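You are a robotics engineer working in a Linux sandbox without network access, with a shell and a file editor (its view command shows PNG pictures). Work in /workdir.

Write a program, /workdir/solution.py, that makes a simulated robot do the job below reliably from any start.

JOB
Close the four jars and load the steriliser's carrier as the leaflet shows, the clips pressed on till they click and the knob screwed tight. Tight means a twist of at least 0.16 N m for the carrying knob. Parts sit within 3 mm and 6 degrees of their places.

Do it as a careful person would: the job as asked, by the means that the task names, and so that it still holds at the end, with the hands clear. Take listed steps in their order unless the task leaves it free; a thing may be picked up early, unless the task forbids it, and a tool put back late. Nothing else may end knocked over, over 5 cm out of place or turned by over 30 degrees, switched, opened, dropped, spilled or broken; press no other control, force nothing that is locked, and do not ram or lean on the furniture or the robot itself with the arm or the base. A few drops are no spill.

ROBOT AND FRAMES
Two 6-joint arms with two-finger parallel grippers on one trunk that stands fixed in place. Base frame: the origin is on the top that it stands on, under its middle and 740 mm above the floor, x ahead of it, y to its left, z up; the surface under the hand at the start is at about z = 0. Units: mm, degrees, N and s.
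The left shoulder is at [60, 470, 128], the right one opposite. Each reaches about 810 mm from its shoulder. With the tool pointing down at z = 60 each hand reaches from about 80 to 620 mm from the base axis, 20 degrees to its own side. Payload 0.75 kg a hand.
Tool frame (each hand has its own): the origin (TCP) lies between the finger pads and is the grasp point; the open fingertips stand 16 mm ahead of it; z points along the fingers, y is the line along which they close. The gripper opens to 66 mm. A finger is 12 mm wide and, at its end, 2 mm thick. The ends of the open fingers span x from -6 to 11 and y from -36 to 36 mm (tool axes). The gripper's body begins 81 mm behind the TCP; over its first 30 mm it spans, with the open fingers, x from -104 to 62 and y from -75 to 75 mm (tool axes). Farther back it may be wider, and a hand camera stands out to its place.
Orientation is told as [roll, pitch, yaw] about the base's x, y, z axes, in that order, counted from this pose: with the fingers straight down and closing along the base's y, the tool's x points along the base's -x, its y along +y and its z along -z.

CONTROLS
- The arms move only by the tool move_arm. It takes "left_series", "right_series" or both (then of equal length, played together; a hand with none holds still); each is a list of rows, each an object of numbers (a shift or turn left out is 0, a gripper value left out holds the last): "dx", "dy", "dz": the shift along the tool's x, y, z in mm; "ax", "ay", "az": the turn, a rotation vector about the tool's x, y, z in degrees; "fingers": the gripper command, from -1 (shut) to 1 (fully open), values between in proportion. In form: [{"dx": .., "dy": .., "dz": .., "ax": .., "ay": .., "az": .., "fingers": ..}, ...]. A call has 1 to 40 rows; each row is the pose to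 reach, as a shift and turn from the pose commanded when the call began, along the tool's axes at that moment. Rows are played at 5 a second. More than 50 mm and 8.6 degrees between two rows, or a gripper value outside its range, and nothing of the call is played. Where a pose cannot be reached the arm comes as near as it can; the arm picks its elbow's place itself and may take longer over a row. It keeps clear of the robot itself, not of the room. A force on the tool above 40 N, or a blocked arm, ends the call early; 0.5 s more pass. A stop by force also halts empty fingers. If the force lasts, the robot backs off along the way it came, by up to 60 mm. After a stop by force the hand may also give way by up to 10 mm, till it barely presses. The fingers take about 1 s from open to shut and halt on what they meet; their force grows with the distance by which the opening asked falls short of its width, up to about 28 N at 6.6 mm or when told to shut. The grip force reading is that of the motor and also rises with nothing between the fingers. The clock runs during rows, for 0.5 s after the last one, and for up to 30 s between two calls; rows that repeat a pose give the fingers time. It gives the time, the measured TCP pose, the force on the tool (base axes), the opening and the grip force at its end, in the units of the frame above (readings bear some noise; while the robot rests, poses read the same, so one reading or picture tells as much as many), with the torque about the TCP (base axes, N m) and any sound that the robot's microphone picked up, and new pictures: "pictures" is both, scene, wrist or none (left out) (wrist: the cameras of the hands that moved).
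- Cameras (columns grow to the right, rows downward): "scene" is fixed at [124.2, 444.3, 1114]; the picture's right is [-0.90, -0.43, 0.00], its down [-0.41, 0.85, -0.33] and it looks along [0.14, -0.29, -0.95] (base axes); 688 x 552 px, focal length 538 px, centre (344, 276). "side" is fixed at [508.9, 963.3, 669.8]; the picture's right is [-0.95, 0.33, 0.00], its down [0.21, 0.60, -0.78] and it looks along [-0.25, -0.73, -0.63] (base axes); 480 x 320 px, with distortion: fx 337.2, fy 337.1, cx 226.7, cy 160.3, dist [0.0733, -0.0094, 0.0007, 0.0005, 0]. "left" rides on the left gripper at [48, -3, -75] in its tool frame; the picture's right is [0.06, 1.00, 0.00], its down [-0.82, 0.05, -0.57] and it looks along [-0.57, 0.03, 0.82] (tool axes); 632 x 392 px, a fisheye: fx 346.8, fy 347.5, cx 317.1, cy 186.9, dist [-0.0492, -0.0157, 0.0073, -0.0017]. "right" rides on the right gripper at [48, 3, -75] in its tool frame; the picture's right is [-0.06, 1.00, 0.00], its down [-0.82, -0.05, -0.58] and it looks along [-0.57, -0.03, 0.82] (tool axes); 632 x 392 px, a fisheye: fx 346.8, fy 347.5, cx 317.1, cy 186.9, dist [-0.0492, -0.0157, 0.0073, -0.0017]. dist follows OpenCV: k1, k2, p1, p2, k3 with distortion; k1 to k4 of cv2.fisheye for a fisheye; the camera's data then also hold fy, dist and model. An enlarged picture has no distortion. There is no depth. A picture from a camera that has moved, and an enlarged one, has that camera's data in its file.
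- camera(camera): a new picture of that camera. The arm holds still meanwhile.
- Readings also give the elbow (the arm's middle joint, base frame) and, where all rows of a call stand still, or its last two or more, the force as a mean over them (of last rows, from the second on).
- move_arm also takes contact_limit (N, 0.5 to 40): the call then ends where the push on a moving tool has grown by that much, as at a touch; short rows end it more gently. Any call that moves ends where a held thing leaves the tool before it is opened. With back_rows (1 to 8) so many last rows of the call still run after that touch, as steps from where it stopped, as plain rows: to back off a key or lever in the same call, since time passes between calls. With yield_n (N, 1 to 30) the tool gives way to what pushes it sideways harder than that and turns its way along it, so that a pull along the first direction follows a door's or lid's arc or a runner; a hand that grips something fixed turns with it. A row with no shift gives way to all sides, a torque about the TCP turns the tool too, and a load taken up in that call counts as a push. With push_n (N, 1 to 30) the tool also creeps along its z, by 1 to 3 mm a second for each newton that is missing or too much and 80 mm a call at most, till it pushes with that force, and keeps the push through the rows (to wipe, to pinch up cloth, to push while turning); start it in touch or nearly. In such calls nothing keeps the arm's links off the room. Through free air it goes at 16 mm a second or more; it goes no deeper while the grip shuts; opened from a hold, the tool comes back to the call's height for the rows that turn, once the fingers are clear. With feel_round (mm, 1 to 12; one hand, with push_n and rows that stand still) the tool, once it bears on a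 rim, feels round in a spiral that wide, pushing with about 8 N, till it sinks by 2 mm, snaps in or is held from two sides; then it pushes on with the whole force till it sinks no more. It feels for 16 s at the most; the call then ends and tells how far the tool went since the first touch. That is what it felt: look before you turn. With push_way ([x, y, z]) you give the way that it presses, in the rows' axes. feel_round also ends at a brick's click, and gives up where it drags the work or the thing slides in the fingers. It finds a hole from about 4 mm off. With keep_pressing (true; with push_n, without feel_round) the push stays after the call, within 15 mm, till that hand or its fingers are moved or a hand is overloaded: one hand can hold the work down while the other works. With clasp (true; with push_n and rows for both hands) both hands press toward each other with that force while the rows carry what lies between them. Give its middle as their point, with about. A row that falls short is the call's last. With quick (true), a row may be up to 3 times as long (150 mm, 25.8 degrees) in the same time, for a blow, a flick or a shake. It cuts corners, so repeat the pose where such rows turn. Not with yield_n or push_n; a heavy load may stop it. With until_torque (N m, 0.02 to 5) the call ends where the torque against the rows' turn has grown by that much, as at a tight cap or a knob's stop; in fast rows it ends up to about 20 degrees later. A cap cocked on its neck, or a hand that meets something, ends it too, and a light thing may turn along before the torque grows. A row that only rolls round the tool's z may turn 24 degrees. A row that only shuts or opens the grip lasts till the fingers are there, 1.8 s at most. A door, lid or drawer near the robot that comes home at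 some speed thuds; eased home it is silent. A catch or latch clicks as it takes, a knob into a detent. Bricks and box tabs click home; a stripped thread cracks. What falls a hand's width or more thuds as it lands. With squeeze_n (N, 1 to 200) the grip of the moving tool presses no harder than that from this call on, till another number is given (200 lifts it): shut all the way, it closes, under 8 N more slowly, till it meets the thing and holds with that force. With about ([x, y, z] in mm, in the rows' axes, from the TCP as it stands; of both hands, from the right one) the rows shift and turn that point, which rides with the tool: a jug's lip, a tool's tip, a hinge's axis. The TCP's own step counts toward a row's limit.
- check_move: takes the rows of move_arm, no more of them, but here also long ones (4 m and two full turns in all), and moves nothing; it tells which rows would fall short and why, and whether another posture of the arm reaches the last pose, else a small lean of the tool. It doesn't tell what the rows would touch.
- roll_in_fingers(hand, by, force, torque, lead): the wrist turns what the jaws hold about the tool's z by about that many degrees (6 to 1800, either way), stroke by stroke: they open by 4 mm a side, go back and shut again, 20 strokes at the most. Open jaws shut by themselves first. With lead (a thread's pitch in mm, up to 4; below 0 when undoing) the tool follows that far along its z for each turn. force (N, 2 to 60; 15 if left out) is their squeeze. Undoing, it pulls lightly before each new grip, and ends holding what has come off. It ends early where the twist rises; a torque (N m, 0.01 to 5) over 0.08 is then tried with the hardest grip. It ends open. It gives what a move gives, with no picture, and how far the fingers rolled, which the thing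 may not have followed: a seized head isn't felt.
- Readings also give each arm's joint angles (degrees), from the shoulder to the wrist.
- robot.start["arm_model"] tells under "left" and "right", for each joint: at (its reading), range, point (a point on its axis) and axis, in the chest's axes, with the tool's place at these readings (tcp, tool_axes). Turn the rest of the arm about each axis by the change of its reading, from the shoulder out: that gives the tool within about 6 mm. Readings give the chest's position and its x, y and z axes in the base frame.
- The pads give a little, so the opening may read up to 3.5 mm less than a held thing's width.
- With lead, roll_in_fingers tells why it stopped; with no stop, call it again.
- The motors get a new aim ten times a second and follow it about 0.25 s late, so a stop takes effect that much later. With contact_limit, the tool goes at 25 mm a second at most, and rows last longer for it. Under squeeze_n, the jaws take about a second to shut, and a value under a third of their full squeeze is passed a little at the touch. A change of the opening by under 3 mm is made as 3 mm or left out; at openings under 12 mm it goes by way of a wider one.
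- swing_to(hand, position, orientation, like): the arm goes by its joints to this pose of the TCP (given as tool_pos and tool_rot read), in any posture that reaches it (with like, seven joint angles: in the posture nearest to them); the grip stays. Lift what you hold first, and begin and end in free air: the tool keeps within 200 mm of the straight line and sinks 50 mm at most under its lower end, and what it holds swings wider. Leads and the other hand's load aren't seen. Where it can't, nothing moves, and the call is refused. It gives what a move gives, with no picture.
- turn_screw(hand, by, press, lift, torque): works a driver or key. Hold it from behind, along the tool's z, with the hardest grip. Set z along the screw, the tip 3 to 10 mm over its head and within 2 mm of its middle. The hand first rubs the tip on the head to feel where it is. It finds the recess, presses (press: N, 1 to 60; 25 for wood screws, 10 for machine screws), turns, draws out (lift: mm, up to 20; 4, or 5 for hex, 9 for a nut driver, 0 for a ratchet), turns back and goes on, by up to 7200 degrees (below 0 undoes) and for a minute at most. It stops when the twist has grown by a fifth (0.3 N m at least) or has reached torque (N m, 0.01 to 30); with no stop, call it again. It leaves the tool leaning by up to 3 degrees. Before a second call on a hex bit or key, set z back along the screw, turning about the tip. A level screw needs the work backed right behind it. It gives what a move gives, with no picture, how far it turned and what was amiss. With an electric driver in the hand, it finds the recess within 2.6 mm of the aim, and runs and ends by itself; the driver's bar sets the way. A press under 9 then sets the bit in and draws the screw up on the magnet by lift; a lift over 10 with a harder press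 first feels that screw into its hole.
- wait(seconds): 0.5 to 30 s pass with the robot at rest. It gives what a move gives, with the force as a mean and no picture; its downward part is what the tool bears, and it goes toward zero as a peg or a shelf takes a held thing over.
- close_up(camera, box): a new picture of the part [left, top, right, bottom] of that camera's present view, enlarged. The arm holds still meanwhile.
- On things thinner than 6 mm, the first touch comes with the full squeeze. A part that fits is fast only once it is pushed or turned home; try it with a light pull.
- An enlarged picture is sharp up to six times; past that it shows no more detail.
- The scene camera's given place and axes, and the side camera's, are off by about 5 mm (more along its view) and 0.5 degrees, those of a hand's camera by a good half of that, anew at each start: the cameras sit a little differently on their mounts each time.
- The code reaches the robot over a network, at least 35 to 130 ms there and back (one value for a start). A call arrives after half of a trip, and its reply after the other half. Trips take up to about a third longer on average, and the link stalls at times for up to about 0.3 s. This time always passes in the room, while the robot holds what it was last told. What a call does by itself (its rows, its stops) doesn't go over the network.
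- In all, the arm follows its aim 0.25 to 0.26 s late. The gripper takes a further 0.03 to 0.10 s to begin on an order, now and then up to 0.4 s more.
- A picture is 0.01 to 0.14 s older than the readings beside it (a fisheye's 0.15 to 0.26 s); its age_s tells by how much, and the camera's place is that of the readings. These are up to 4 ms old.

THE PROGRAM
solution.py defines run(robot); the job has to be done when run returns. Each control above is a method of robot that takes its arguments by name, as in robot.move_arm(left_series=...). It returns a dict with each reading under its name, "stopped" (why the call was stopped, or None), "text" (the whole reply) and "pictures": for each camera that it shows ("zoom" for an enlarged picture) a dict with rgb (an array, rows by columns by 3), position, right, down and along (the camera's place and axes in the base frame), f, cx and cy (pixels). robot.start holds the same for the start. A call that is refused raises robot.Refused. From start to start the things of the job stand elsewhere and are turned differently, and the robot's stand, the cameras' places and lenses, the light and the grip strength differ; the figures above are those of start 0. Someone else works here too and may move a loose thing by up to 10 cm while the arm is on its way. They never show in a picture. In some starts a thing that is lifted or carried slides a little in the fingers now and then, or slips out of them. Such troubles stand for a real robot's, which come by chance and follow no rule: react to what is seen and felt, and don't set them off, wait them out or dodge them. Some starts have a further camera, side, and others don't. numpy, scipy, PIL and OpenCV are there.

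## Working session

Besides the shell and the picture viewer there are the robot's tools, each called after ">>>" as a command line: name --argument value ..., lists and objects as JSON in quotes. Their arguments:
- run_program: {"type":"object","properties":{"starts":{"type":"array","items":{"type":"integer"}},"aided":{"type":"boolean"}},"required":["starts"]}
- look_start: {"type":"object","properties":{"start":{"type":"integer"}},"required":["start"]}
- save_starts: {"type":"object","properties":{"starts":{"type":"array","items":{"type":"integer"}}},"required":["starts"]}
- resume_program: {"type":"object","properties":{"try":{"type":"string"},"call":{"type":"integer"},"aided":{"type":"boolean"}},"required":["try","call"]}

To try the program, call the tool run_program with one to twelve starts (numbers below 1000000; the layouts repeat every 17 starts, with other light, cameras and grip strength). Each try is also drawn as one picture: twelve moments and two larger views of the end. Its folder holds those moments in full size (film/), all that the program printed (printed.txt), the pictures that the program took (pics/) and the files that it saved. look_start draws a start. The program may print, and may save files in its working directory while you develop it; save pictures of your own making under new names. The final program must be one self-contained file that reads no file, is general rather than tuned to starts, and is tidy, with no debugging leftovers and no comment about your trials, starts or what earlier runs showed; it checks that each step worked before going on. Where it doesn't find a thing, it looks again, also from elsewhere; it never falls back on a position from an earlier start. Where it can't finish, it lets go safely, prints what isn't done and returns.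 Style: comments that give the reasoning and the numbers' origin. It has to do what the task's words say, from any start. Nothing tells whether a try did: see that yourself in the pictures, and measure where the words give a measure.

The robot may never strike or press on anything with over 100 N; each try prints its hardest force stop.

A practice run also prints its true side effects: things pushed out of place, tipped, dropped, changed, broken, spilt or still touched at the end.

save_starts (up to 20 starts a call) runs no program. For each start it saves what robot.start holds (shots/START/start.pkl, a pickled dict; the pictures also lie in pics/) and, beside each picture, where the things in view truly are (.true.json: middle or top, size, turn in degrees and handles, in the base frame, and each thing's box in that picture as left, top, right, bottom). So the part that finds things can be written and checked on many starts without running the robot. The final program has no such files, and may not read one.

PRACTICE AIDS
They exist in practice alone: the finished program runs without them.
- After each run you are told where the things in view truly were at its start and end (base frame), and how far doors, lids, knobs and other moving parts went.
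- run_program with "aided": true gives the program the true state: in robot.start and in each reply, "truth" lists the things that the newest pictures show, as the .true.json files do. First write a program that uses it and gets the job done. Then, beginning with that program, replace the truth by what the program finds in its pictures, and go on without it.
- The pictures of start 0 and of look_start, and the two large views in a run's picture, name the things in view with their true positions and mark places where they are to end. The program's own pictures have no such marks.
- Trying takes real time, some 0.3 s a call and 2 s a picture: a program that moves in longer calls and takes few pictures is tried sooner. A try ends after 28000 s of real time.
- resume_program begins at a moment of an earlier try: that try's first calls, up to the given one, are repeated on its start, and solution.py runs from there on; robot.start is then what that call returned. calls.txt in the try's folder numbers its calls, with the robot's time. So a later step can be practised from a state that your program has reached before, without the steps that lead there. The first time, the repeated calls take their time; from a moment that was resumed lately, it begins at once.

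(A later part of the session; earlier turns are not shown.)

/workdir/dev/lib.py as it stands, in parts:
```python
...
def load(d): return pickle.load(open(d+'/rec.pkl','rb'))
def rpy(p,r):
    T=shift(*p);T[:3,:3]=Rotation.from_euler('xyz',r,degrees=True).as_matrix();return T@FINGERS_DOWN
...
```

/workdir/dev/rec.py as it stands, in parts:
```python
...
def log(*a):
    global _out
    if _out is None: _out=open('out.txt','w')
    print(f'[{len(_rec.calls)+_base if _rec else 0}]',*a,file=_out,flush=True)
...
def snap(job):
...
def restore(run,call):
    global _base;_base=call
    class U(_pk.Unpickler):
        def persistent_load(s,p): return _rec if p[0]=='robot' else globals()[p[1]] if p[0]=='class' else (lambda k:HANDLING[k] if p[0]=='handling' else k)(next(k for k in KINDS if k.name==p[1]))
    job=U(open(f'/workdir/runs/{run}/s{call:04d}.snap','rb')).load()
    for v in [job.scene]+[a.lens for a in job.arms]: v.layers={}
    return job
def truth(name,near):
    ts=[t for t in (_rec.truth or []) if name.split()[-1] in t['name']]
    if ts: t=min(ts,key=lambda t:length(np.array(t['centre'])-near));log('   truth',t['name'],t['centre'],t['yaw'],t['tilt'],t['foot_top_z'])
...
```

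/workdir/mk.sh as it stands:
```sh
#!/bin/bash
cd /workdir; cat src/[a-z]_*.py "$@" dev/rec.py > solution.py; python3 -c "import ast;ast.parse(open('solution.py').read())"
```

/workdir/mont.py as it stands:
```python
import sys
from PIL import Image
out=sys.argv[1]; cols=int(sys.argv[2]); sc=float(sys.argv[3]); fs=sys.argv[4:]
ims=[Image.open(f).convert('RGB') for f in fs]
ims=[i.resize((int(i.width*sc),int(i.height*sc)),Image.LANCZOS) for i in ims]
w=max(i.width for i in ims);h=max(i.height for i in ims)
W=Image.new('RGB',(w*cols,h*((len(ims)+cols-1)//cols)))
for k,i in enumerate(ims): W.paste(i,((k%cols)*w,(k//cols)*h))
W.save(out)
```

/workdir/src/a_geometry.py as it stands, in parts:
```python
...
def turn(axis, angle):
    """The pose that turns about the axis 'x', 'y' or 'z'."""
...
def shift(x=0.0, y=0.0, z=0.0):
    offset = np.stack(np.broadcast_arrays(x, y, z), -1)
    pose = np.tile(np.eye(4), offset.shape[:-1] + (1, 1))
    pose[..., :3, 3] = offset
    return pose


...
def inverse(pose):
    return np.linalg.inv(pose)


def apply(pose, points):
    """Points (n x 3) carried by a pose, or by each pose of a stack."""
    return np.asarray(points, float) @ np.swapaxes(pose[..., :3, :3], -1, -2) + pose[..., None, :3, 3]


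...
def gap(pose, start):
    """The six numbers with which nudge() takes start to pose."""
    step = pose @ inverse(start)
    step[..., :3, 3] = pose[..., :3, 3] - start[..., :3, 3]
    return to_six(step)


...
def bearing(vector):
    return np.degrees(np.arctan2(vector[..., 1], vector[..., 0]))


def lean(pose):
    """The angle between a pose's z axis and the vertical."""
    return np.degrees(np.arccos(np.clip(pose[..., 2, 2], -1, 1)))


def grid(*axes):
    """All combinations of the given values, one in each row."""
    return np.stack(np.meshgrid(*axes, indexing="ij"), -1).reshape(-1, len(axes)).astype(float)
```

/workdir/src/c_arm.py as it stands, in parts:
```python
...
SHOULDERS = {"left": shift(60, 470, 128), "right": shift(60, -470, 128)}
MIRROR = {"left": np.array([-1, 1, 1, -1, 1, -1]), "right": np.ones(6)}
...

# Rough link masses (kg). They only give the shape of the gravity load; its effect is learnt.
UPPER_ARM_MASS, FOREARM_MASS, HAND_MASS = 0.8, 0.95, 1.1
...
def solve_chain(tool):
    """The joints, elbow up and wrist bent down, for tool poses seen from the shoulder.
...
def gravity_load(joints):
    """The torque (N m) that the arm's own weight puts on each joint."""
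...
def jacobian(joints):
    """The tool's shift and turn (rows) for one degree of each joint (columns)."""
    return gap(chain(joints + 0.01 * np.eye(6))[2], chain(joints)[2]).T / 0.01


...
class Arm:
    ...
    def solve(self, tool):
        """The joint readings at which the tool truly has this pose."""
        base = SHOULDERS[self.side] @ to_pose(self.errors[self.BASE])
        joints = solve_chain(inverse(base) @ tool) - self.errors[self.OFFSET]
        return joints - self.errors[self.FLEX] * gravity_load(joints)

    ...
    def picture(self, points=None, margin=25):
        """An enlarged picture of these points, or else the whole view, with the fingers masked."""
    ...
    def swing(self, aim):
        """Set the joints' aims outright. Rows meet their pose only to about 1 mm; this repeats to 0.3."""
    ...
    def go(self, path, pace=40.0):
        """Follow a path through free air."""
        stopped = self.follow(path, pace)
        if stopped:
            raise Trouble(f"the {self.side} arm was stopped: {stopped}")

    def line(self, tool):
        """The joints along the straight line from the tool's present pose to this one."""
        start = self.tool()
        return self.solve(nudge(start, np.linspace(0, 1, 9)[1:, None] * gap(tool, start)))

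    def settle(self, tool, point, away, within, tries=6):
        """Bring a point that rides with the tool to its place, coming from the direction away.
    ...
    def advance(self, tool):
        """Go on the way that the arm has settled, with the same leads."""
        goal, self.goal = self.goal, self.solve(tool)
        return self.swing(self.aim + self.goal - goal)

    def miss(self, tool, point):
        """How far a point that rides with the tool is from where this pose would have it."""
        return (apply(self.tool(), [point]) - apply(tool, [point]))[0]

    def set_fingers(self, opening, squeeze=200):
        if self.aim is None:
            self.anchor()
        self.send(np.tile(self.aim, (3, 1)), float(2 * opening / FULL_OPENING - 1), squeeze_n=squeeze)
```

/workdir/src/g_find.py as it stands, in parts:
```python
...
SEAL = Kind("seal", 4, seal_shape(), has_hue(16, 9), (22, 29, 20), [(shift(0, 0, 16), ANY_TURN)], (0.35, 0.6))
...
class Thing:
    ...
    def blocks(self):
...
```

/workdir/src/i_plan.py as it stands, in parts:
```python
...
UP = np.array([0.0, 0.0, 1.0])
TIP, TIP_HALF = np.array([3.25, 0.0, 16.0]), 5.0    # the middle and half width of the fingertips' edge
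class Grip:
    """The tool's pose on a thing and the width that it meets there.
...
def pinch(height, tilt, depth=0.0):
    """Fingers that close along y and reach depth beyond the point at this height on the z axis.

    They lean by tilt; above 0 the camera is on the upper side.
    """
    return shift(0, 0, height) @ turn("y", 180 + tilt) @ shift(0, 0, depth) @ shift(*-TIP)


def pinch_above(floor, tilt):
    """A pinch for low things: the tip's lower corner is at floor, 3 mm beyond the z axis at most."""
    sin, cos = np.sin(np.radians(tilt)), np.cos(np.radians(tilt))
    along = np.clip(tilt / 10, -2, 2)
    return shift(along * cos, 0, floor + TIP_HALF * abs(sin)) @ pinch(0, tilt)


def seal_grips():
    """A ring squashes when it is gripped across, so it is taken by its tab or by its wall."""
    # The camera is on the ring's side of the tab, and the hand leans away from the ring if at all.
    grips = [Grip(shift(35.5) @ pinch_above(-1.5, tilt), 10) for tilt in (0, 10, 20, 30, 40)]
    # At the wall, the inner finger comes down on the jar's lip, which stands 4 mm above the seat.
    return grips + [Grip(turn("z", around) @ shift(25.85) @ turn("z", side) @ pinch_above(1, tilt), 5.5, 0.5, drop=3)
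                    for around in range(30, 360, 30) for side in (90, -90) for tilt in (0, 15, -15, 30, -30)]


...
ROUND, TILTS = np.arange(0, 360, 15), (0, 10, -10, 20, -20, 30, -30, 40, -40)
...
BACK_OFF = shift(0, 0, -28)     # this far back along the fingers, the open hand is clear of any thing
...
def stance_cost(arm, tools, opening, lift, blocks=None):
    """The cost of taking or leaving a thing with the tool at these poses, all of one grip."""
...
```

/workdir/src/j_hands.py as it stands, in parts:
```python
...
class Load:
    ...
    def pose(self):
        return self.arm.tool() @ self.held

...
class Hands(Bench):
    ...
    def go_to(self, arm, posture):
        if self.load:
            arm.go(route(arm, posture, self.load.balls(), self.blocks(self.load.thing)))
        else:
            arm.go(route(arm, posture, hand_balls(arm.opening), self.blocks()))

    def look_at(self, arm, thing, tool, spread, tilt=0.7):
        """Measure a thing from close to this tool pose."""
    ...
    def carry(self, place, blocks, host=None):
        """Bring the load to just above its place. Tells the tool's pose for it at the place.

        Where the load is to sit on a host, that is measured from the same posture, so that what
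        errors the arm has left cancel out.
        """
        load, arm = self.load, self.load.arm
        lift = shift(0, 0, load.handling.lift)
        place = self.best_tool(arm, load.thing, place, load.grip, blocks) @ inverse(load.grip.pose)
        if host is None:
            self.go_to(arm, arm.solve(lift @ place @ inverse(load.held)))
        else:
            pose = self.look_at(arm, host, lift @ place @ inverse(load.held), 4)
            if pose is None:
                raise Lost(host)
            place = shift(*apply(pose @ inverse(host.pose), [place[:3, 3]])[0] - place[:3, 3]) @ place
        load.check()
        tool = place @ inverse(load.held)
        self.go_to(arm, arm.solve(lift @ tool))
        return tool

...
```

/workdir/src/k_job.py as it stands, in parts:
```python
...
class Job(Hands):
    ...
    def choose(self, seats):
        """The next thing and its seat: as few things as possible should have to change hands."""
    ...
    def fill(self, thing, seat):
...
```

View /tmp/m.png

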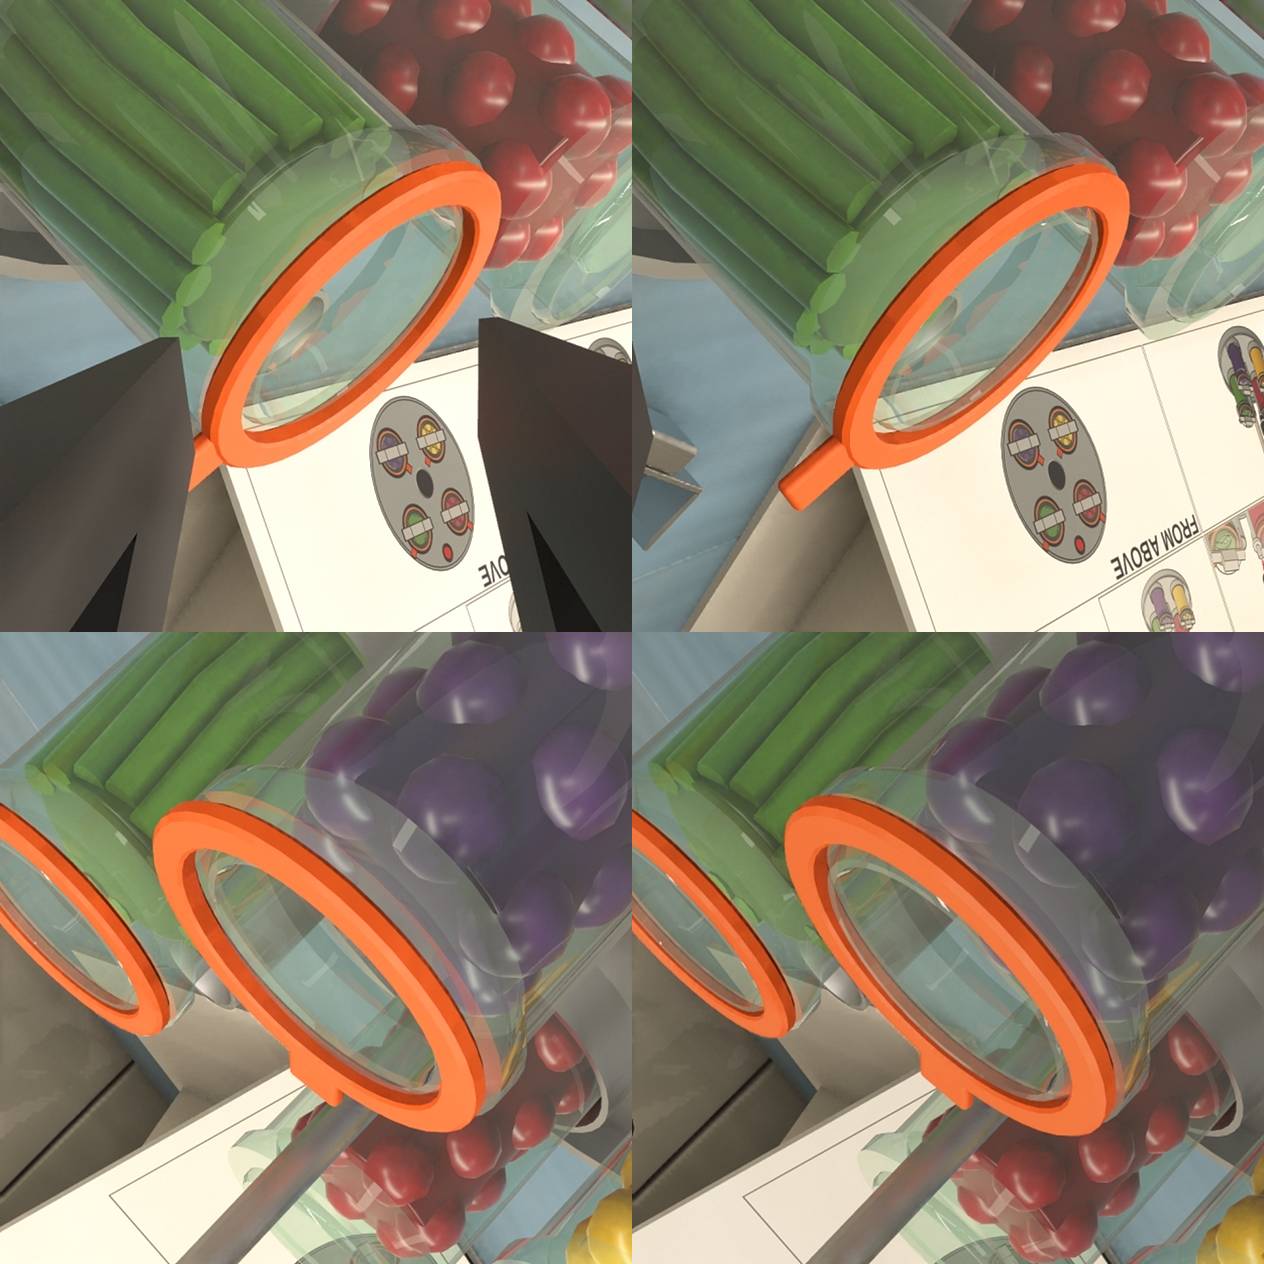

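```bash
cd /workdir
cat > dev/k1.py <<'EOF'
exec(open('/workdir/dev/lib.py').read())
A=[];B=[];Q=[]
for run in ['021_start19','022_start19','020_start19','019_start19']:
    st,calls,S=load('/workdir/runs/'+run)
    for n,k,r in calls:
        if n!='swing_to' or not isinstance(r,dict) or r['stopped']: continue
        s=k['hand'];aim=np.delete(k['like'],2)*MIRROR[s]
        q=solve_chain(inverse(SHOULDERS[s])@rpy(r[s+'_tool_pos'],r[s+'_tool_rot']))
        J=jacobian(q);J=np.vstack([J[:3]*1e-3*180/np.pi,J[3:]])
        tau=J.T@np.r_[r[s+'_wrist_force'],r[s+'_wrist_torque']]
        A.append(aim-q);B.append(tau);Q.append(q)
A,B,Q=map(np.array,(A,B,Q));G=gravity_load(Q)
for j in range(6):
    X=np.c_[A[:,j],G[:,j],np.ones(len(A))]
    c=np.linalg.lstsq(X,B[:,j],rcond=None)[0];print(j,c,'res',np.std(X@c-B[:,j]).round(3),'sd',B[:,j].std().round(3),'range',A[:,j].min().round(2),A[:,j].max().round(2))
st,calls,S=load('/workdir/runs/022_start19')
for n,k,r in calls[6:22]:
    if n=='swing_to':
        s=k['hand'];aim=np.delete(k['like'],2)*MIRROR[s];q=solve_chain(inverse(SHOULDERS[s])@rpy(r[s+'_tool_pos'],r[s+'_tool_rot']))
        J=jacobian(q);J=np.vstack([J[:3]*1e-3*180/np.pi,J[3:]]);print(aim-q,J.T@np.r_[r[s+'_wrist_force'],r[s+'_wrist_torque']])
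print(calls[10][2]['text'])
EOF
python3 dev/k1.py
```

```text
0 [-0.24  0.    0.04] res 0.474 sd 0.477 range -0.55 0.37
1 [-2.85 -0.6   1.51] res 2.313 sd 3.242 range -2.54 1.11
2 [-4.42 -1.11  3.07] res 1.1 sd 2.606 range -1.25 0.88
3 [-0.23 -0.35  0.01] res 0.109 sd 0.122 range -0.64 0.44
4 [1.34 3.1  0.12] res 1.253 sd 1.347 range -1.15 0.49
5 [-0.09  0.   -0.01] res 0.044 sd 0.049 range -0.45 0.67
[ 0.22 -2.46  0.46 -0.14 -0.57  0.35] [-0.44 -0.96 -4.45 -0.12 -3.9   0.02]
[-0.16 -0.33 -0.21  0.16 -0.04 -0.07] [ 0.05 -0.52  0.14 -0.06  0.37 -0.02]
[-0.09 -0.48  0.29  0.07 -0.34 -0.02] [ 0.46 -6.88 -5.86  0.05 -1.87 -0.03]
[-0.09 -0.42  0.73  0.04 -0.7  -0.03] [ 0.12 -7.21 -5.77 -0.14 -1.58 -0.04]
[-0.09 -0.16  0.81  0.05 -0.83 -0.04] [ 0.82 -8.5  -6.26  0.22 -1.33  0.01]
[-0.1   0.19  0.74  0.07 -0.88 -0.06] [-0.11 -9.46 -6.45 -0.06 -0.89  0.02]
[-0.08  0.55  0.8   0.05 -0.94 -0.07] [ -0.02 -10.46  -6.8    0.04  -0.51   0.  ]
[-0.07  0.99  0.82  0.03 -1.04 -0.08] [ -0.11 -11.92  -7.06  -0.05   0.09  -0.  ]
t: 423.0
left_tool_pos: [59.4, 638.8, 276.0]
left_tool_rot: [0.4, -0.7, 89.9]
left_wrist_force: [0.6, -0.3, 0.1]
left_wrist_torque: [0.04, 0.02, -0.02]
left_grip_width: 65.7
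left_finger_force: 0.0
left_joint angles: [-89.7, -35.5, 0.0, 112.2, -0.4, 102.6, 0.0]
left_elbow: [59.1, 343.9, 407.0]
right_tool_pos: [444.3, -93.3, 110.7]
right_tool_rot: [-0.6, 1.3, 104.6]
right_wrist_force: [6.7, 6.8, 13.7]
right_wrist_torque: [-0.29, 0.17, 0.03]
right_grip_width: 49.8
right_finger_force: 0.2
right_joint angles: [45.0, 40.1, 0.0, 51.7, -1.5, 88.4, -59.7]
right_elbow: [228.9, -301.0, 318.8]
chest position: [0.1, 0.0, 127.9]
chest axes: [[1.0, 0.0, 0.0002], [0.0, 1.0, 0.0], [-0.0002, 0.0, 1.0]]
```

```bash
cd /workdir; python3 - <<'EOF'
def sub(f,a,b):
    s=open(f).read();assert s.count(a)==1,(f,a,s.count(a));open(f,'w').write(s.replace(a,b))
sub('src/i_plan.py','pinch_above(-1.5, tilt), 10)','pinch_above(-0.5, tilt), 10)')
sub('src/i_plan.py','pinch_above(1, tilt), 5.5, 0.5, drop=3)','pinch_above(1.5, tilt), 5.5, 0.5, drop=2.5)')
sub('src/c_arm.py','''    def miss(self, tool, point):''','''    def bear_down(self, force):
        """Add this much (N) to the downward push. Only aiming lower would push outward as well."""
        torques = -force * jacobian(self.joints)[2] * np.degrees(1e-3)
        return self.swing(self.aim + torques / STIFFNESS)

    def heard(self, sound):
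        return any(sound in line for line in self.reply["text"].splitlines())

    def miss(self, tool, point):''')
sub('src/c_arm.py','''# Rough link masses''','''STIFFNESS = np.array([1.5, 3.4, 3.0, 1.5, 3.0, 1.5])    # N m per degree, from pressing on the table

# Rough link masses''')
sub('src/j_hands.py','''            place = shift(*apply(pose @ inverse(host.pose), [place[:3, 3]])[0] - place[:3, 3]) @ place
''','''            place = shift(*apply(pose @ inverse(host.pose), [place[:3, 3]])[0] - place[:3, 3]) @ place
            host.pose[:2, 3] = pose[:2, 3]
''')
EOF
cat > dev/e14.py <<'EOF'
def extra(r): return [l for l in r['text'].splitlines() if not l.startswith(('t:','left_','right_','chest'))]
def press_seal(b,arm,t,seat):
    tools=(t.pose@turn('z',ROUND))[:,None]@np.array([pinch(4+TIP_HALF*abs(np.sin(np.radians(tl))),tl) for tl in TILTS]);tools=tools.reshape(-1,4,4)
    tool=tools[np.argmin(stance_cost(arm,tools,50,14,b.blocks(t,*seat.stack)))]
    arm.set_fingers(50)
    b.go_to(arm,arm.solve(shift(0,0,14)@tool));arm.settle(shift(0,0,3)@tool,TIP,UP,(.9,.9,2))
    arm.advance(shift(0,0,-2)@tool);log('press 0',arm.miss(tool,TIP),arm.reply[arm.side+'_wrist_force'])
    for f in (8,8,8):
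        s=arm.bear_down(f);log('press',arm.miss(tool,TIP),arm.reply[arm.side+'_wrist_force'],s,extra(arm.reply))
    arm.go(arm.line(shift(0,0,20)@tool),pace=10)
    t.pose=b.look_at(arm,t,tool,4,2);log('PRESSED',gap(t.pose,seat.pose(b.carrier)));truth('seal',t.middle);snap(b)
def run(robot):
    b=restore('016_start19',184)
    for a in b.arms: a.goal=None
    for step in b.steps[1:3]:
      while any(s.thing is None for s in step):
        thing,seat=b.choose([s for s in step if s.thing is None]);b.fill(thing,seat)
        if thing.kind is SEAL: press_seal(b,next(a for a in b.arms if a not in b.parked),thing,seat)
EOF
./mk.sh dev/e14.py
```

```text
(no output)
```

>>> resume_program --try "016_start19" --call 184 --aided true

```text
start 19: the program ran to its end; ended at 670 s after 257 calls; force stops 4, the hardest at 43 N; side effects: none; picture: runs/023_start19/film.png
truly, at the start (base frame, mm): jar carrier middle [395.0, -51.0, 74.0], turned -89.0 degrees; cherry jar middle [403.0, 212.0, 41.0], turned -27.0 degrees; rubber seal middle [283.0, -239.0, 18.0], turned -180.0 degrees; glass lid middle [330.0, 116.0, 9.0], turned 75.0 degrees; bean jar middle [203.0, -9.0, 41.0], turned 116.0 degrees; rubber seal middle [284.0, -323.0, 18.0], turned -180.0 degrees; glass lid middle [172.0, 246.0, 9.0], turned -145.0 degrees; mirabelle jar middle [399.0, 389.0, 41.0], turned -34.0 degrees; rubber seal middle [285.0, -407.0, 18.0], turned -180.0 degrees; glass lid middle [527.0, 275.0, 9.0], turned -50.0 degrees; damson jar middle [267.0, 240.0, 41.0], turned 66.0 degrees; rubber seal middle [285.0, -491.0, 18.0], turned -180.0 degrees; glass lid middle [208.0, 424.0, 9.0], turned 13.0 degrees; preserving thermometer middle [509.0, -225.0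, 98.0], turned -105.0 degrees; spring clip middle [581.0, -41.0, 7.0], turned -123.0 degrees; spring clip middle [387.0, -320.0, 7.0], turned 153.0 degrees
truly, at the end (base frame, mm): jar carrier middle [395.0, -51.0, 74.0], turned -89.0 degrees; cherry jar middle [441.0, -4.0, 53.0], turned 12.0 degrees; rubber seal middle [447.0, -100.0, 93.0], turned -44.0 degrees; glass lid middle [444.0, -95.0, 96.0], turned 80.0 degrees; bean jar middle [444.0, -95.0, 53.0], turned 144.0 degrees; rubber seal middle [355.0, -95.0, 92.0], turned 47.0 degrees; glass lid middle [442.0, -4.0, 96.0], turned 98.0 degrees; mirabelle jar middle [348.0, -6.0, 53.0], turned -38.0 degrees; rubber seal middle [353.0, -9.0, 92.0], turned -44.0 degrees; glass lid middle [349.0, -6.0, 95.0], turned -123.0 degrees; damson jar middle [351.0, -99.0, 53.0], turned -102.0 degrees; rubber seal middle [445.0, 0.0, 93.0], turned 49.0 degrees; glass lid middle [351.0, -100.0, 95.0], turned 179.0 degrees; preserving thermometer middle [509.0, -225.0, 98.0], turned -105.0 degrees; spring clip middle [581.0, -41.0, 7.0], turned -123.0 degrees; spring clip middle [387.0, -320.0, 7.0], turned 153.0 degrees
```

```bash
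cd /workdir; cat runs/023_start19/out.txt | cut -c1-220 | grep -v "settle"
```

```text
[184] plan [('right', 0, 0, [357.0, -106.0])] 1.31 2
[193] measure seal moved [ 0.25  0.1  -0.69 -0.02 -0.61  0.03] score 0.97 seen 0.97
[197] gripped 9.0 31.3 off [ 0.02 -0.1  -1.   -0.06  0.14 -0.34]
[198] in hand seal [-0.47  0.   -0.64  0.03  0.13 -0.07] score 0.99 seen 0.50 change 0.46
[202] measure damson jar moved [-0.01  0.74 -0.37  0.01  0.13  0.28] score 0.90 seen 0.71
[203] in hand seal [ 0.02  0.13 -0.01  0.08  0.06  0.14] score 0.99 seen 0.50 change 0.10
[209]   down -1.5 [0.59 0.27 1.19] [2.1, 3.9, 9.6] None []
[213] measure seal moved [-0.39 -0.1   0.06 -0.7   0.92 -0.21] score 0.98 seen 0.98
[213] PLACED seal off [ 0.37 -0.15  0.88  0.26  1.07 -0.16]
[213]    truth rubber seal [355.0, -95.0, 92.0] 46.0 0 [90.0, 94.0]
[220] press 0 [0.18 0.09 0.37] [2.1, 3.0, 9.5]
[221] press [ 0.4  -0.04 -0.04] [-2.4, -1.3, 18.2] None []
[222] press [ 0.51 -0.04 -0.14] [-0.2, -0.1, 30.3] None []
[223] press [ 0.51 -0.04 -0.04] [0.0, 1.7, 3.9] stopped (right hand): the force on the tool passed its limit at 43 N (the readings are from after the stop); the commanded pose is now the measured one ['stops so far: 1, t
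[227] measure seal moved [ 0.37  0.56 -0.14  0.32 -0.47 -0.02] score 0.98 seen 1.00
[227] PRESSED [ 0.73  0.73  0.74 -0.28  0.45 -0.18]
[227]    truth rubber seal [355.0, -95.0, 92.0] 46.0 0 [90.0, 94.0]
[227] plan [('right', 0, 0, [449.0, -103.0])] 1.14 2
[230] measure seal moved [-0.31  0.01 -0.6  -0.06 -0.42 -0.26] score 0.97 seen 0.97
[234] gripped 9.0 31.0 off [ 0.35  0.53 -0.76 -0.1  -0.01 -0.4 ]
[235] in hand seal [ 0.19 -0.15 -0.48  0.03  0.16 -0.07] score 0.99 seen 0.47 change 0.19
[239] measure bean jar moved [ 0.85 -1.97  3.5   0.03  0.08 -0.53] score 0.70 seen 0.47
[240] in hand seal [ 0.02 -0.04 -0.08  0.04  0.13 -0.02] score 0.94 seen 0.47 change 0.04
[248]   down -1.5 [-0.38  0.81  0.69] [1.2, 2.1, 5.9] None []
[252] measure seal moved [ 0.08  0.44 -2.02  2.89  1.11 -0.49] score 0.97 seen 0.98
[252] PLACED seal off [-0.98  0.75  2.18  1.39  2.93 -0.42]
[252]    truth rubber seal [447.0, -101.0, 93.0] -44.0 3 [89.0, 97.0]
[259] press 0 [ 0.34 -0.45 -0.13] [5.1, 5.6, 12.3]
[260] press [ 0.32 -0.61 -0.2 ] [0.7, 1.7, 20.8] None ['stops so far: 1, the hardest at 43 N']
[261] press [ 0.25 -0.88 -0.3 ] [1.2, 1.8, 32.0] None ['stops so far: 1, the hardest at 43 N']
[262] press [ 0.33 -0.84 -0.07] [1.1, 1.1, 1.5] stopped (right hand): the force on the tool passed its limit at 43 N (the readings are from after the stop); the commanded pose is now the measured one ['stops so far: 2, t
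[266] measure seal moved [ 0.2  -0.04 -0.12 -0.17 -0.06 -0.41] score 0.98 seen 0.98
[266] PRESSED [-0.    1.17  2.06  2.86  1.1  -0.83]
[266]    truth rubber seal [447.0, -101.0, 93.0] -44.0 3 [89.0, 97.0]
[266] plan [('right', 0, 0, [354.0, -12.0])] 1.48 2
[270] measure seal moved [-0.57 -0.01 -0.73 -0.12 -0.41  0.01] score 0.96 seen 0.97
[274] gripped 9.0 31.2 off [ 0.29  0.48 -0.32 -0.03  0.23 -0.02]
[275] in hand seal [ 0.13 -0.09 -0.77  0.02  0.26  0.  ] score 0.99 seen 0.48 change 0.23
[279] measure mirabelle jar moved [ 0.16  0.6  -0.08  0.05 -0.02 -0.08] score 0.98 seen 0.47
[280] in hand seal [ 0.02 -0.11 -0.06  0.11  0.24 -0.08] score 0.99 seen 0.48 change 0.11
[284]   down -1.5 [0.29 0.44 1.22] [6.3, 8.1, 13.5] None []
[288] measure seal moved [-0.37  0.15  1.11  0.15  2.03 -0.16] score 0.99 seen 0.89
[288] PLACED seal off [-0.43  0.31  2.25 -1.09  1.52 -0.13]
[288]    truth rubber seal [352.0, -8.0, 93.0] -44.0 2 [90.0, 96.0]
[295] press 0 [ 0.29 -0.1  -0.21] [4.6, 9.0, 11.9]
[296] press [ 0.35 -0.38 -0.42] [2.8, 8.1, 21.9] None ['stops so far: 2, the hardest at 43 N']
[297] press [ 0.35 -0.75 -1.64] [2.9, 5.8, 33.3] None ['stops so far: 2, the hardest at 43 N']
[298] press [ 0.45 -0.75 -1.54] [-3.4, -6.3, -1.9] stopped (right hand): the force on the tool passed its limit at 43 N (the readings are from after the stop); the commanded pose is now the measured one ['stops so far: 3
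[302] measure seal moved [ 1.22  0.66  1.71  0.13 -1.42  0.01] score 0.98 seen 1.00
[302] PRESSED [ 1.13  1.18  3.96  0.39  0.43 -0.11]
[302]    truth rubber seal [352.0, -8.0, 92.0] -44.0 0 [90.0, 94.0]
[302] plan [('right', 81, 15, [446.0, -11.0])] 1.96 2
[305] measure seal moved [-0.22 -0.15 -0.38  0.09 -0.23  0.08] score 0.97 seen 0.79
[309] gripped 4.8 30.2 off [ 0.39  0.74 -0.83  0.01 -0.19 -0.2 ]
[310] in hand seal [-1.95 -0.46 -1.3   0.52 -0.11 -2.75] score 0.65 seen 0.61 change 1.90
[314] measure cherry jar moved [0.02 1.44 0.68 0.06 0.16 0.67] score 0.91 seen 0.62
[315] in hand seal [ 0.01  0.04 -0.4   1.38 -0.28 -4.97] score 0.81 seen 0.62 change 2.01
[321]   down 1.0 [0.14 0.17 2.27] [3.1, 4.3, 5.1] None []
[325] measure seal moved [ 0.76 -0.07 -0.    0.75  0.42  2.96] score 0.98 seen 0.87
[325] PLACED seal off [ 0.78 -0.79  2.95  0.89 -0.25  2.93]
[325]    truth rubber seal [445.0, 0.0, 94.0] 49.0 2 [91.0, 97.0]
[333] press 0 [ 0.5   0.57 -0.17] [2.9, 4.4, 8.5]
[334] press [-0.08  0.62 -1.44] [-0.5, -1.1, 17.9] None ['stops so far: 3, the hardest at 43 N']
[335] press [-0.21  0.61 -1.54] [2.0, 4.0, 30.3] None ['stops so far: 3, the hardest at 43 N']
[336] press [-0.1   0.49 -1.35] [-6.0, -7.9, -3.1] stopped (right hand): the force on the tool passed its limit at 40 N (the readings are from after the stop); the commanded pose is now the measured one ['stops so far: 4
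[340] measure seal moved [ 0.12  0.85 -1.41  0.79 -0.19 -0.07] score 0.98 seen 0.99
[340] PRESSED [1.23 0.87 1.54 1.57 0.27 2.87]
[340]    truth rubber seal [445.0, 1.0, 93.0] 49.0 2 [90.0, 96.0]
[340] plan [('right', 4, 20, [449.0, -103.0])] 1.58 2
[343] measure lid moved [ 0.48 -0.18  0.3  -0.16  0.09 -1.03] score 0.94 seen 1.00
[349] gripped 55.6 31.3 off [ 1.21  0.98 -0.8   0.13  0.07 -0.37]
[350] in hand lid [-0.57 -0.94  0.    0.03  0.21  0.23] score 0.95 seen 0.81 change 0.83
[353] measure seal moved [-0.28  0.37 -0.32 -0.09 -0.33 -0.06] score 0.97 seen 0.62
[354] in hand lid [-0.   -0.01  0.01 -0.04  0.   -0.13] score 0.89 seen 0.81 change 0.00
[358]   down 4.2 [0.23 0.62 3.61] [2.3, 1.2, 4.2] None []
[359]   down -1.5 [0.92 1.96 1.97] [-0.8, 0.1, 8.6] None []
[363] measure lid moved [-0.78 -0.32 -0.12  0.59 -0.01 -0.6 ] score 0.92 seen 1.00
[363] PLACED lid off [ -1.63   0.22   1.52   1.91  -0.43 164.44]
[363]    truth glass lid [444.0, -95.0, 96.0] 80.0 2 [86.0, 105.0]
[363] plan [('left', 2, 10, [355.0, -10.0])] 1.13 2
[370] measure lid moved [ 0.54 -0.06  0.27  0.06 -0.02 -0.72] score 0.96 seen 1.00
[376] gripped 55.4 30.9 off [ 0.16 -0.2  -0.97  0.04 -0.02  0.11]
[377] in hand lid [ 0.1   0.23  0.03 -0.1   0.07 -0.09] score 0.94 seen 0.82 change 0.17
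[380] measure seal moved [-0.26 -1.66 -3.14 -0.34 -0.4  -0.08] score 0.93 seen 0.85
[381] in hand lid [ 0.   -0.    0.    0.04  0.02  0.08] score 0.92 seen 0.82 change 0.01
[387]   down 4.2 [-0.04 -0.21  4.68] [0.2, -0.9, 3.6] None []
[388]   down -1.5 [ 0.14 -1.06  3.68] [2.2, -3.8, 13.0] None []
[392] measure lid moved [-0.11  0.21  0.06  0.36  0.06 -1.07] score 0.92 seen 1.00
[392] PLACED lid off [ 0.89  0.05  0.6  -0.03  0.11 28.79]
[392]    truth glass lid [349.0, -6.0, 95.0] -123.0 0 [87.0, 104.0]
[392] plan [('left', 4, 20, [448.0, -9.0])] 1.32 2
[396] measure lid moved [ 0.32 -0.36 -0.2   0.01  0.06  0.06] score 0.94 seen 1.00
[400] gripped 55.4 31.1 off [-0.61 -0.02 -0.85  0.02  0.37 -0.39]
[401] in hand lid [-0.13  0.02 -0.25  0.04 -0.22 -0.21] score 0.92 seen 0.79 change 0.20
[405] measure seal moved [ 0.29 -1.12 -0.04 -0.45 -0.39  0.64] score 0.74 seen 1.00
[406] in hand lid [ 0.    0.01  0.06  0.03 -0.04  0.02] score 0.88 seen 0.79 change 0.03
[410]   down 4.2 [ 0.26 -0.2   4.3 ] [0.8, -0.8, 3.9] None []
[411]   down -1.5 [ 0.52 -1.12  2.12] [6.2, -5.6, 11.9] None []
[415] measure lid moved [-0.73  1.53 -0.83  1.65  0.43  0.24] score 0.92 seen 1.00
[415] PLACED lid off [-0.38 -0.17  1.25  0.15  1.41 15.43]
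[415]    truth glass lid [442.0, -4.0, 96.0] 98.0 1 [87.0, 105.0]
[415] plan [('left', 5, 30, [357.0, -105.0])] 1.6 2
[418] measure lid moved [ 0.4  -0.37 -0.46  0.04 -0.01  0.  ] score 0.96 seen 1.00
[422] gripped 55.4 30.9 off [ 0.37 -0.61 -1.    0.14  0.06 -0.12]
[423] in hand lid [ 0.29  0.65 -0.34 -0.02  0.07 -0.03] score 0.98 seen 0.85 change 0.52
[427] measure seal moved [-0.05 -0.14  0.05 -0.01  0.    0.02] score 0.99 seen 0.28
[428] in hand lid [-0.02 -0.   -0.01  0.04  0.12  0.04] score 0.95 seen 0.85 change 0.03
[436]   down 4.2 [0.5  0.21 4.67] [0.6, -0.3, 2.5] None []
[437]   down -1.5 [-0.29 -0.92  0.61] [1.0, -3.6, 6.9] None []
[441] measure lid moved [-0.08 -0.21 -0.06  0.22  0.55  0.  ] score 0.94 seen 1.00
[441] PLACED lid off [   1.12   -0.4     0.59   -0.12   -0.01 -120.38]
[441]    truth glass lid [351.0, -100.0, 95.0] 179.0 0 [87.0, 104.0]
[441] real time 427 cpu 20
```

```bash
cd /workdir/runs/023_start19; python3 ../../mont.py /tmp/m.png 4 0.75 v0202* v0239* v0279* v0314* v0252* v0310* v0315* v0340* v0353* v0363* v0405* v0380*
```

```text
(no output)
```

View /tmp/m.png

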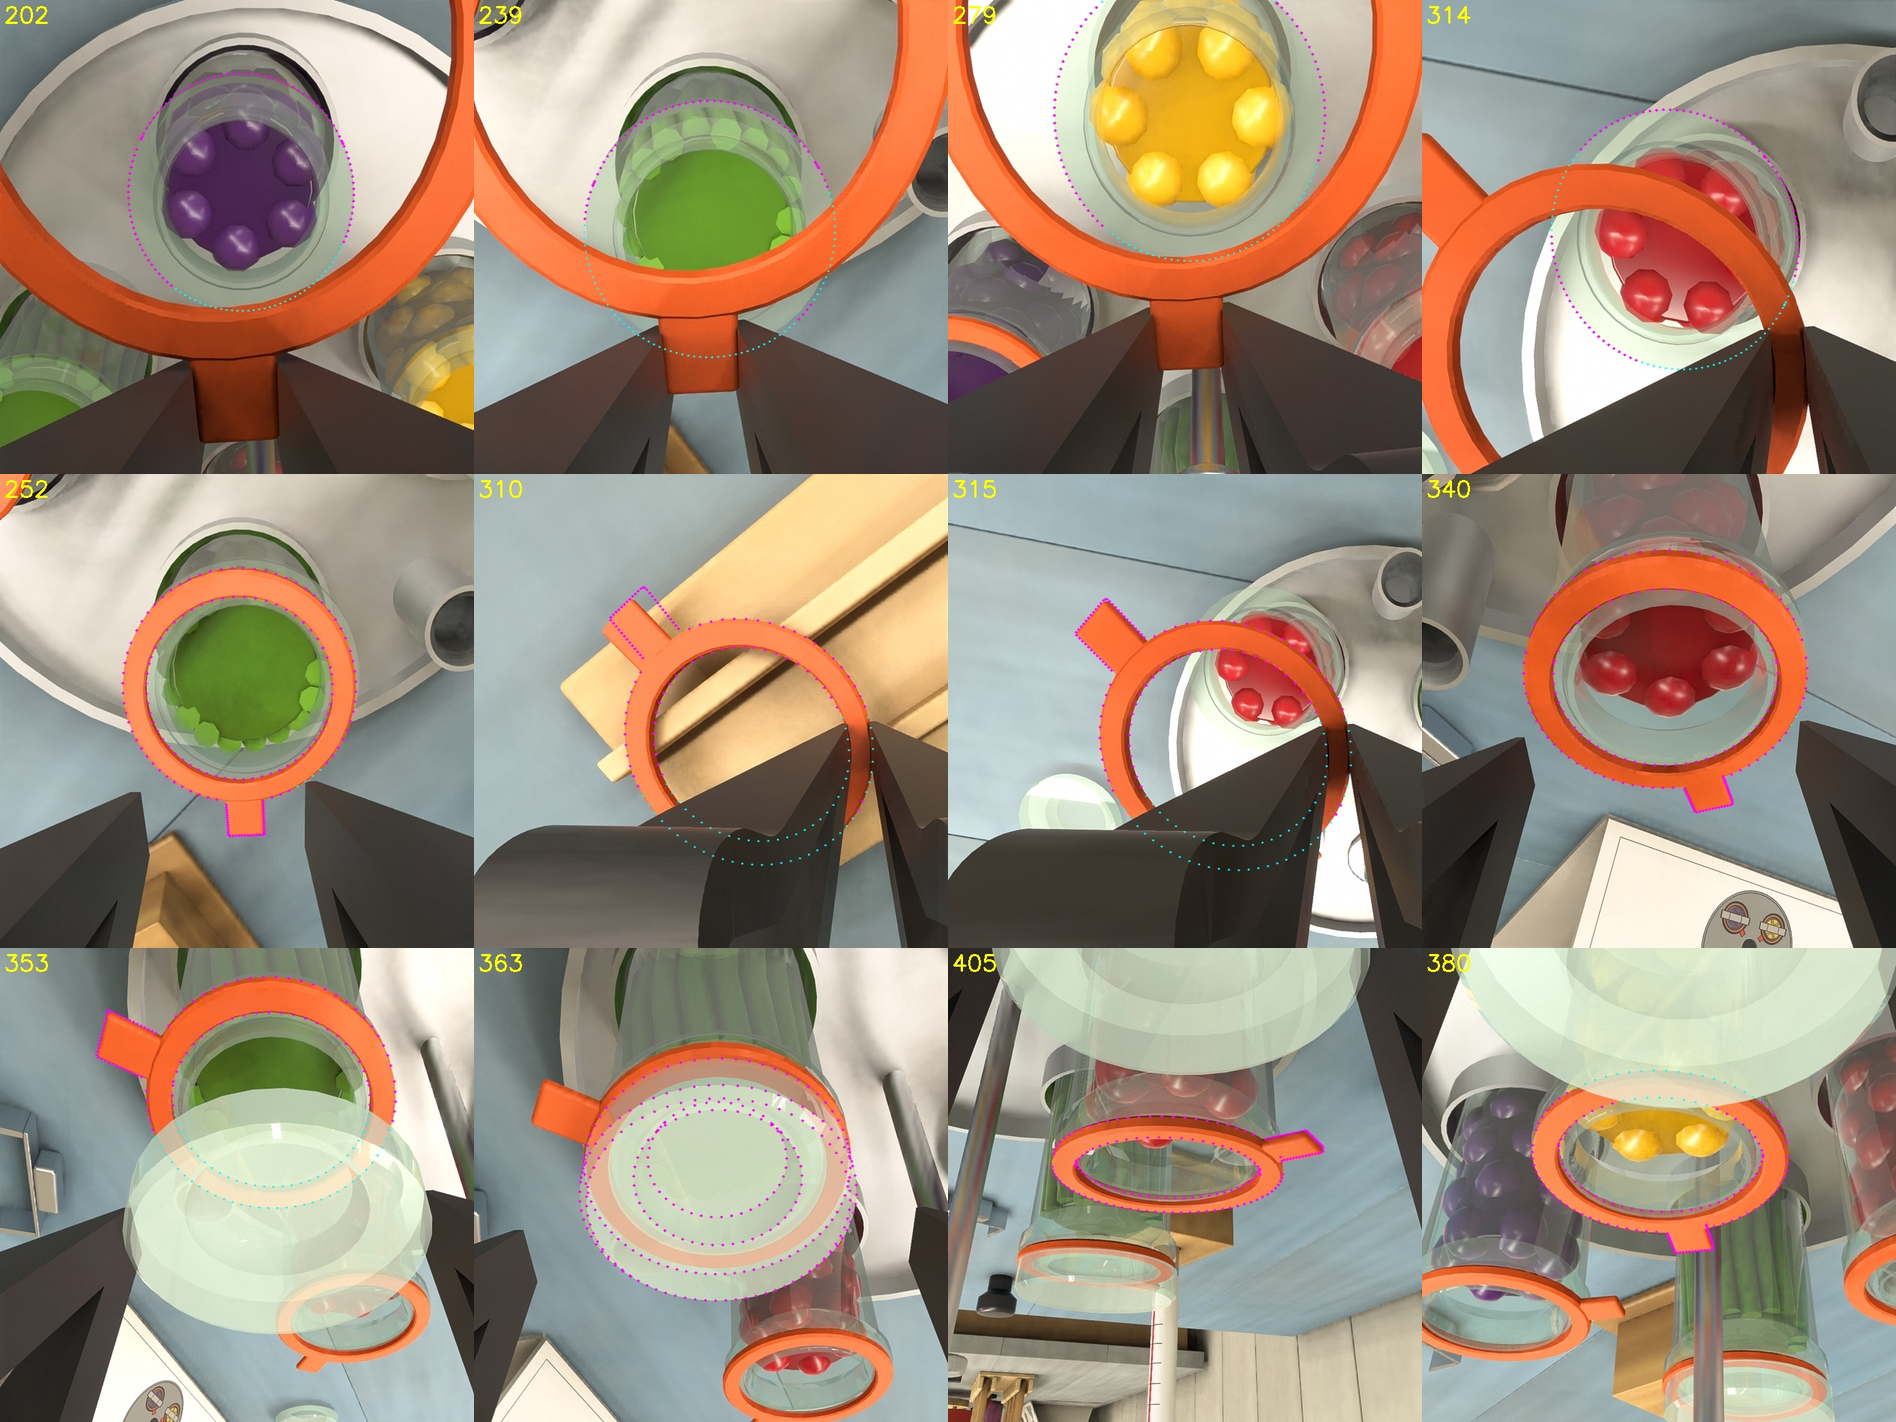

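```bash
cd /workdir; python3 - <<'EOF'
def sub(f,a,b):
    s=open(f).read();assert s.count(a)==1,(f,a,s.count(a));open(f,'w').write(s.replace(a,b))
sub('src/i_plan.py','''    along = np.clip(tilt / 10, -2, 2)
    return shift(along * cos,''','''    return shift(-np.clip(tilt / 10, -2, 2) * cos,''')
sub('src/i_plan.py','Grip(shift(35.5) @ pinch_above(-0.5, tilt), 10)','Grip(shift(35.5 + tilt / 40) @ pinch_above(-0.5, tilt), 10)')
sub('src/c_arm.py','[1.5, 3.4, 3.0, 1.5, 3.0, 1.5]','[1.5, 4.6, 4.2, 1.5, 3.0, 1.5]')
EOF
cat > dev/e15.py <<'EOF'
def run(robot):
    b=restore('023_start19',340);arm=b.arms[1]
    for seat in (b.steps[1][1],b.steps[1][0]):
        t=seat.thing;jar=seat.below.thing
        for rep in range(2):
            down=bearing(t.pose[:3,2]);log('lean',lean(t.pose),down)
            angles=grid(ROUND,TILTS);tools=np.array([jar.pose@turn('z',a)@pinch(74.5,tl,2) for a,tl in angles])
            cost=stance_cost(arm,tools,66,14,b.blocks(t,jar))+2*np.sin(np.radians(bearing(tools[:,:3,1])-down))**2
            tool=tools[np.argmin(cost)];log('tool',angles[np.argmin(cost)],bearing(tool[:3,1]),cost.min())
            arm.set_fingers(66);b.go_to(arm,arm.solve(tool@BACK_OFF));arm.settle(tool,TIP,UP,(1.2,1.2,1.3))
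            arm.set_fingers(0);log('shut',arm.opening);arm.picture();truth('seal',t.middle)
            arm.set_fingers(66);arm.go(arm.line(tool@BACK_OFF),pace=10)
            t.pose=b.look_at(arm,t,tool,4,2);log('SQUARED',gap(t.pose,seat.pose(b.carrier)));truth('seal',t.middle);truth('jar',jar.middle)
EOF
./mk.sh dev/e15.py
```

```text
(no output)
```

>>> resume_program --try "023_start19" --call 340 --aided true

```text
start 19: the program ran to its end; ended at 583 s after 40 calls; force stops 4, the hardest at 43 N; side effects: none; picture: runs/024_start19/film.png
truly, at the start (base frame, mm): jar carrier middle [395.0, -51.0, 74.0], turned -89.0 degrees; cherry jar middle [403.0, 212.0, 41.0], turned -27.0 degrees; rubber seal middle [283.0, -239.0, 18.0], turned -180.0 degrees; glass lid middle [330.0, 116.0, 9.0], turned 75.0 degrees; bean jar middle [203.0, -9.0, 41.0], turned 116.0 degrees; rubber seal middle [284.0, -323.0, 18.0], turned -180.0 degrees; glass lid middle [172.0, 246.0, 9.0], turned -145.0 degrees; mirabelle jar middle [399.0, 389.0, 41.0], turned -34.0 degrees; rubber seal middle [285.0, -407.0, 18.0], turned -180.0 degrees; glass lid middle [527.0, 275.0, 9.0], turned -50.0 degrees; damson jar middle [267.0, 240.0, 41.0], turned 66.0 degrees; rubber seal middle [285.0, -491.0, 18.0], turned -180.0 degrees; glass lid middle [208.0, 424.0, 9.0], turned 13.0 degrees; preserving thermometer middle [509.0, -225.0, 98.0], turned -105.0 degrees; spring clip middle [581.0, -41.0, 7.0], turned -123.0 degrees; spring clip middle [387.0, -320.0, 7.0], turned 153.0 degrees
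truly, at the end (base frame, mm): jar carrier middle [395.0, -51.0, 74.0], turned -89.0 degrees; cherry jar middle [441.0, -2.0, 53.0], turned 11.0 degrees; rubber seal middle [447.0, -99.0, 93.0], turned -45.0 degrees; glass lid middle [330.0, 116.0, 9.0], turned 75.0 degrees; bean jar middle [443.0, -96.0, 53.0], turned 143.0 degrees; rubber seal middle [355.0, -95.0, 92.0], turned 46.0 degrees; glass lid middle [172.0, 246.0, 9.0], turned -145.0 degrees; mirabelle jar middle [348.0, -5.0, 53.0], turned -38.0 degrees; rubber seal middle [352.0, -8.0, 92.0], turned -44.0 degrees; glass lid middle [527.0, 275.0, 9.0], turned -50.0 degrees; damson jar middle [351.0, -99.0, 53.0], turned -103.0 degrees; rubber seal middle [444.0, 2.0, 93.0], turned 49.0 degrees; glass lid middle [208.0, 424.0, 9.0], turned 13.0 degrees; preserving thermometer middle [509.0, -225.0, 98.0], turned -105.0 degrees; spring clip middle [581.0, -41.0, 7.0], turned -123.0 degrees; spring clip middle [387.0, -320.0, 7.0], turned 153.0 degrees
```

```bash
cd /workdir; cat runs/024_start19/out.txt | cut -c1-220 | grep -v "settle"
```

```text
[340] lean 3.0668795394189887 -69.31503956551525
[340] tool [255.   0.] 92.14842241414561 0.2421703327005045
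[345] shut 55.9
[346]    truth rubber seal [447.0, -99.0, 93.0] -45.0 3 [89.0, 97.0]
[350] measure seal moved [ 0.42  1.79  0.25 -0.01  0.08 -0.48] score 0.99 seen 1.00
[350] SQUARED [ 0.41  2.96  2.31  2.86  1.17 -1.31]
[350]    truth rubber seal [447.0, -99.0, 93.0] -45.0 3 [89.0, 97.0]
[350]    truth bean jar [443.0, -96.0, 53.0] 143.0 0 [12.0, 93.0]
[350] lean 3.090967393761237 -68.34407174679667
[350] tool [270.   0.] 107.15633132135254 0.25378598221959214
[355] shut 56.1
[356]    truth rubber seal [447.0, -99.0, 93.0] -45.0 3 [89.0, 97.0]
[360] measure seal moved [ 0.11  0.4   0.25  0.09 -0.03  0.18] score 0.99 seen 1.00
[360] SQUARED [ 0.52  3.36  2.56  2.95  1.15 -1.13]
[360]    truth rubber seal [447.0, -99.0, 93.0] -45.0 3 [89.0, 97.0]
[360]    truth bean jar [443.0, -96.0, 53.0] 143.0 0 [12.0, 93.0]
[360] lean 1.5935418443645528 -78.82895048788454
[360] tool [120. -20.] 121.94117874274703 0.44052522315693876
[365] shut 55.9
[366]    truth rubber seal [445.0, 2.0, 93.0] 49.0 1 [90.0, 95.0]
[370] measure seal moved [-0.05  0.4  -0.05 -0.59 -0.01 -0.29] score 0.98 seen 1.00
[370] SQUARED [1.17 1.28 1.49 0.98 0.28 2.58]
[370]    truth rubber seal [445.0, 2.0, 93.0] 49.0 1 [90.0, 95.0]
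[370]    truth cherry jar [441.0, -2.0, 53.0] 11.0 0 [12.0, 93.0]
[370] lean 1.0177017393596726 -73.03181026709906
[370] tool [120. -20.] 121.94117874274703 0.3225187244776289
[375] shut 55.6
[376]    truth rubber seal [444.0, 2.0, 93.0] 49.0 1 [90.0, 95.0]
[380] measure seal moved [-0.52  0.76  0.37  0.12 -0.06  0.04] score 0.98 seen 1.00
[380] SQUARED [0.65 2.04 1.87 1.1  0.21 2.62]
[380]    truth rubber seal [444.0, 2.0, 93.0] 49.0 1 [90.0, 95.0]
[380]    truth cherry jar [441.0, -2.0, 53.0] 11.0 0 [12.0, 93.0]
[380] real time 280 cpu 2
```

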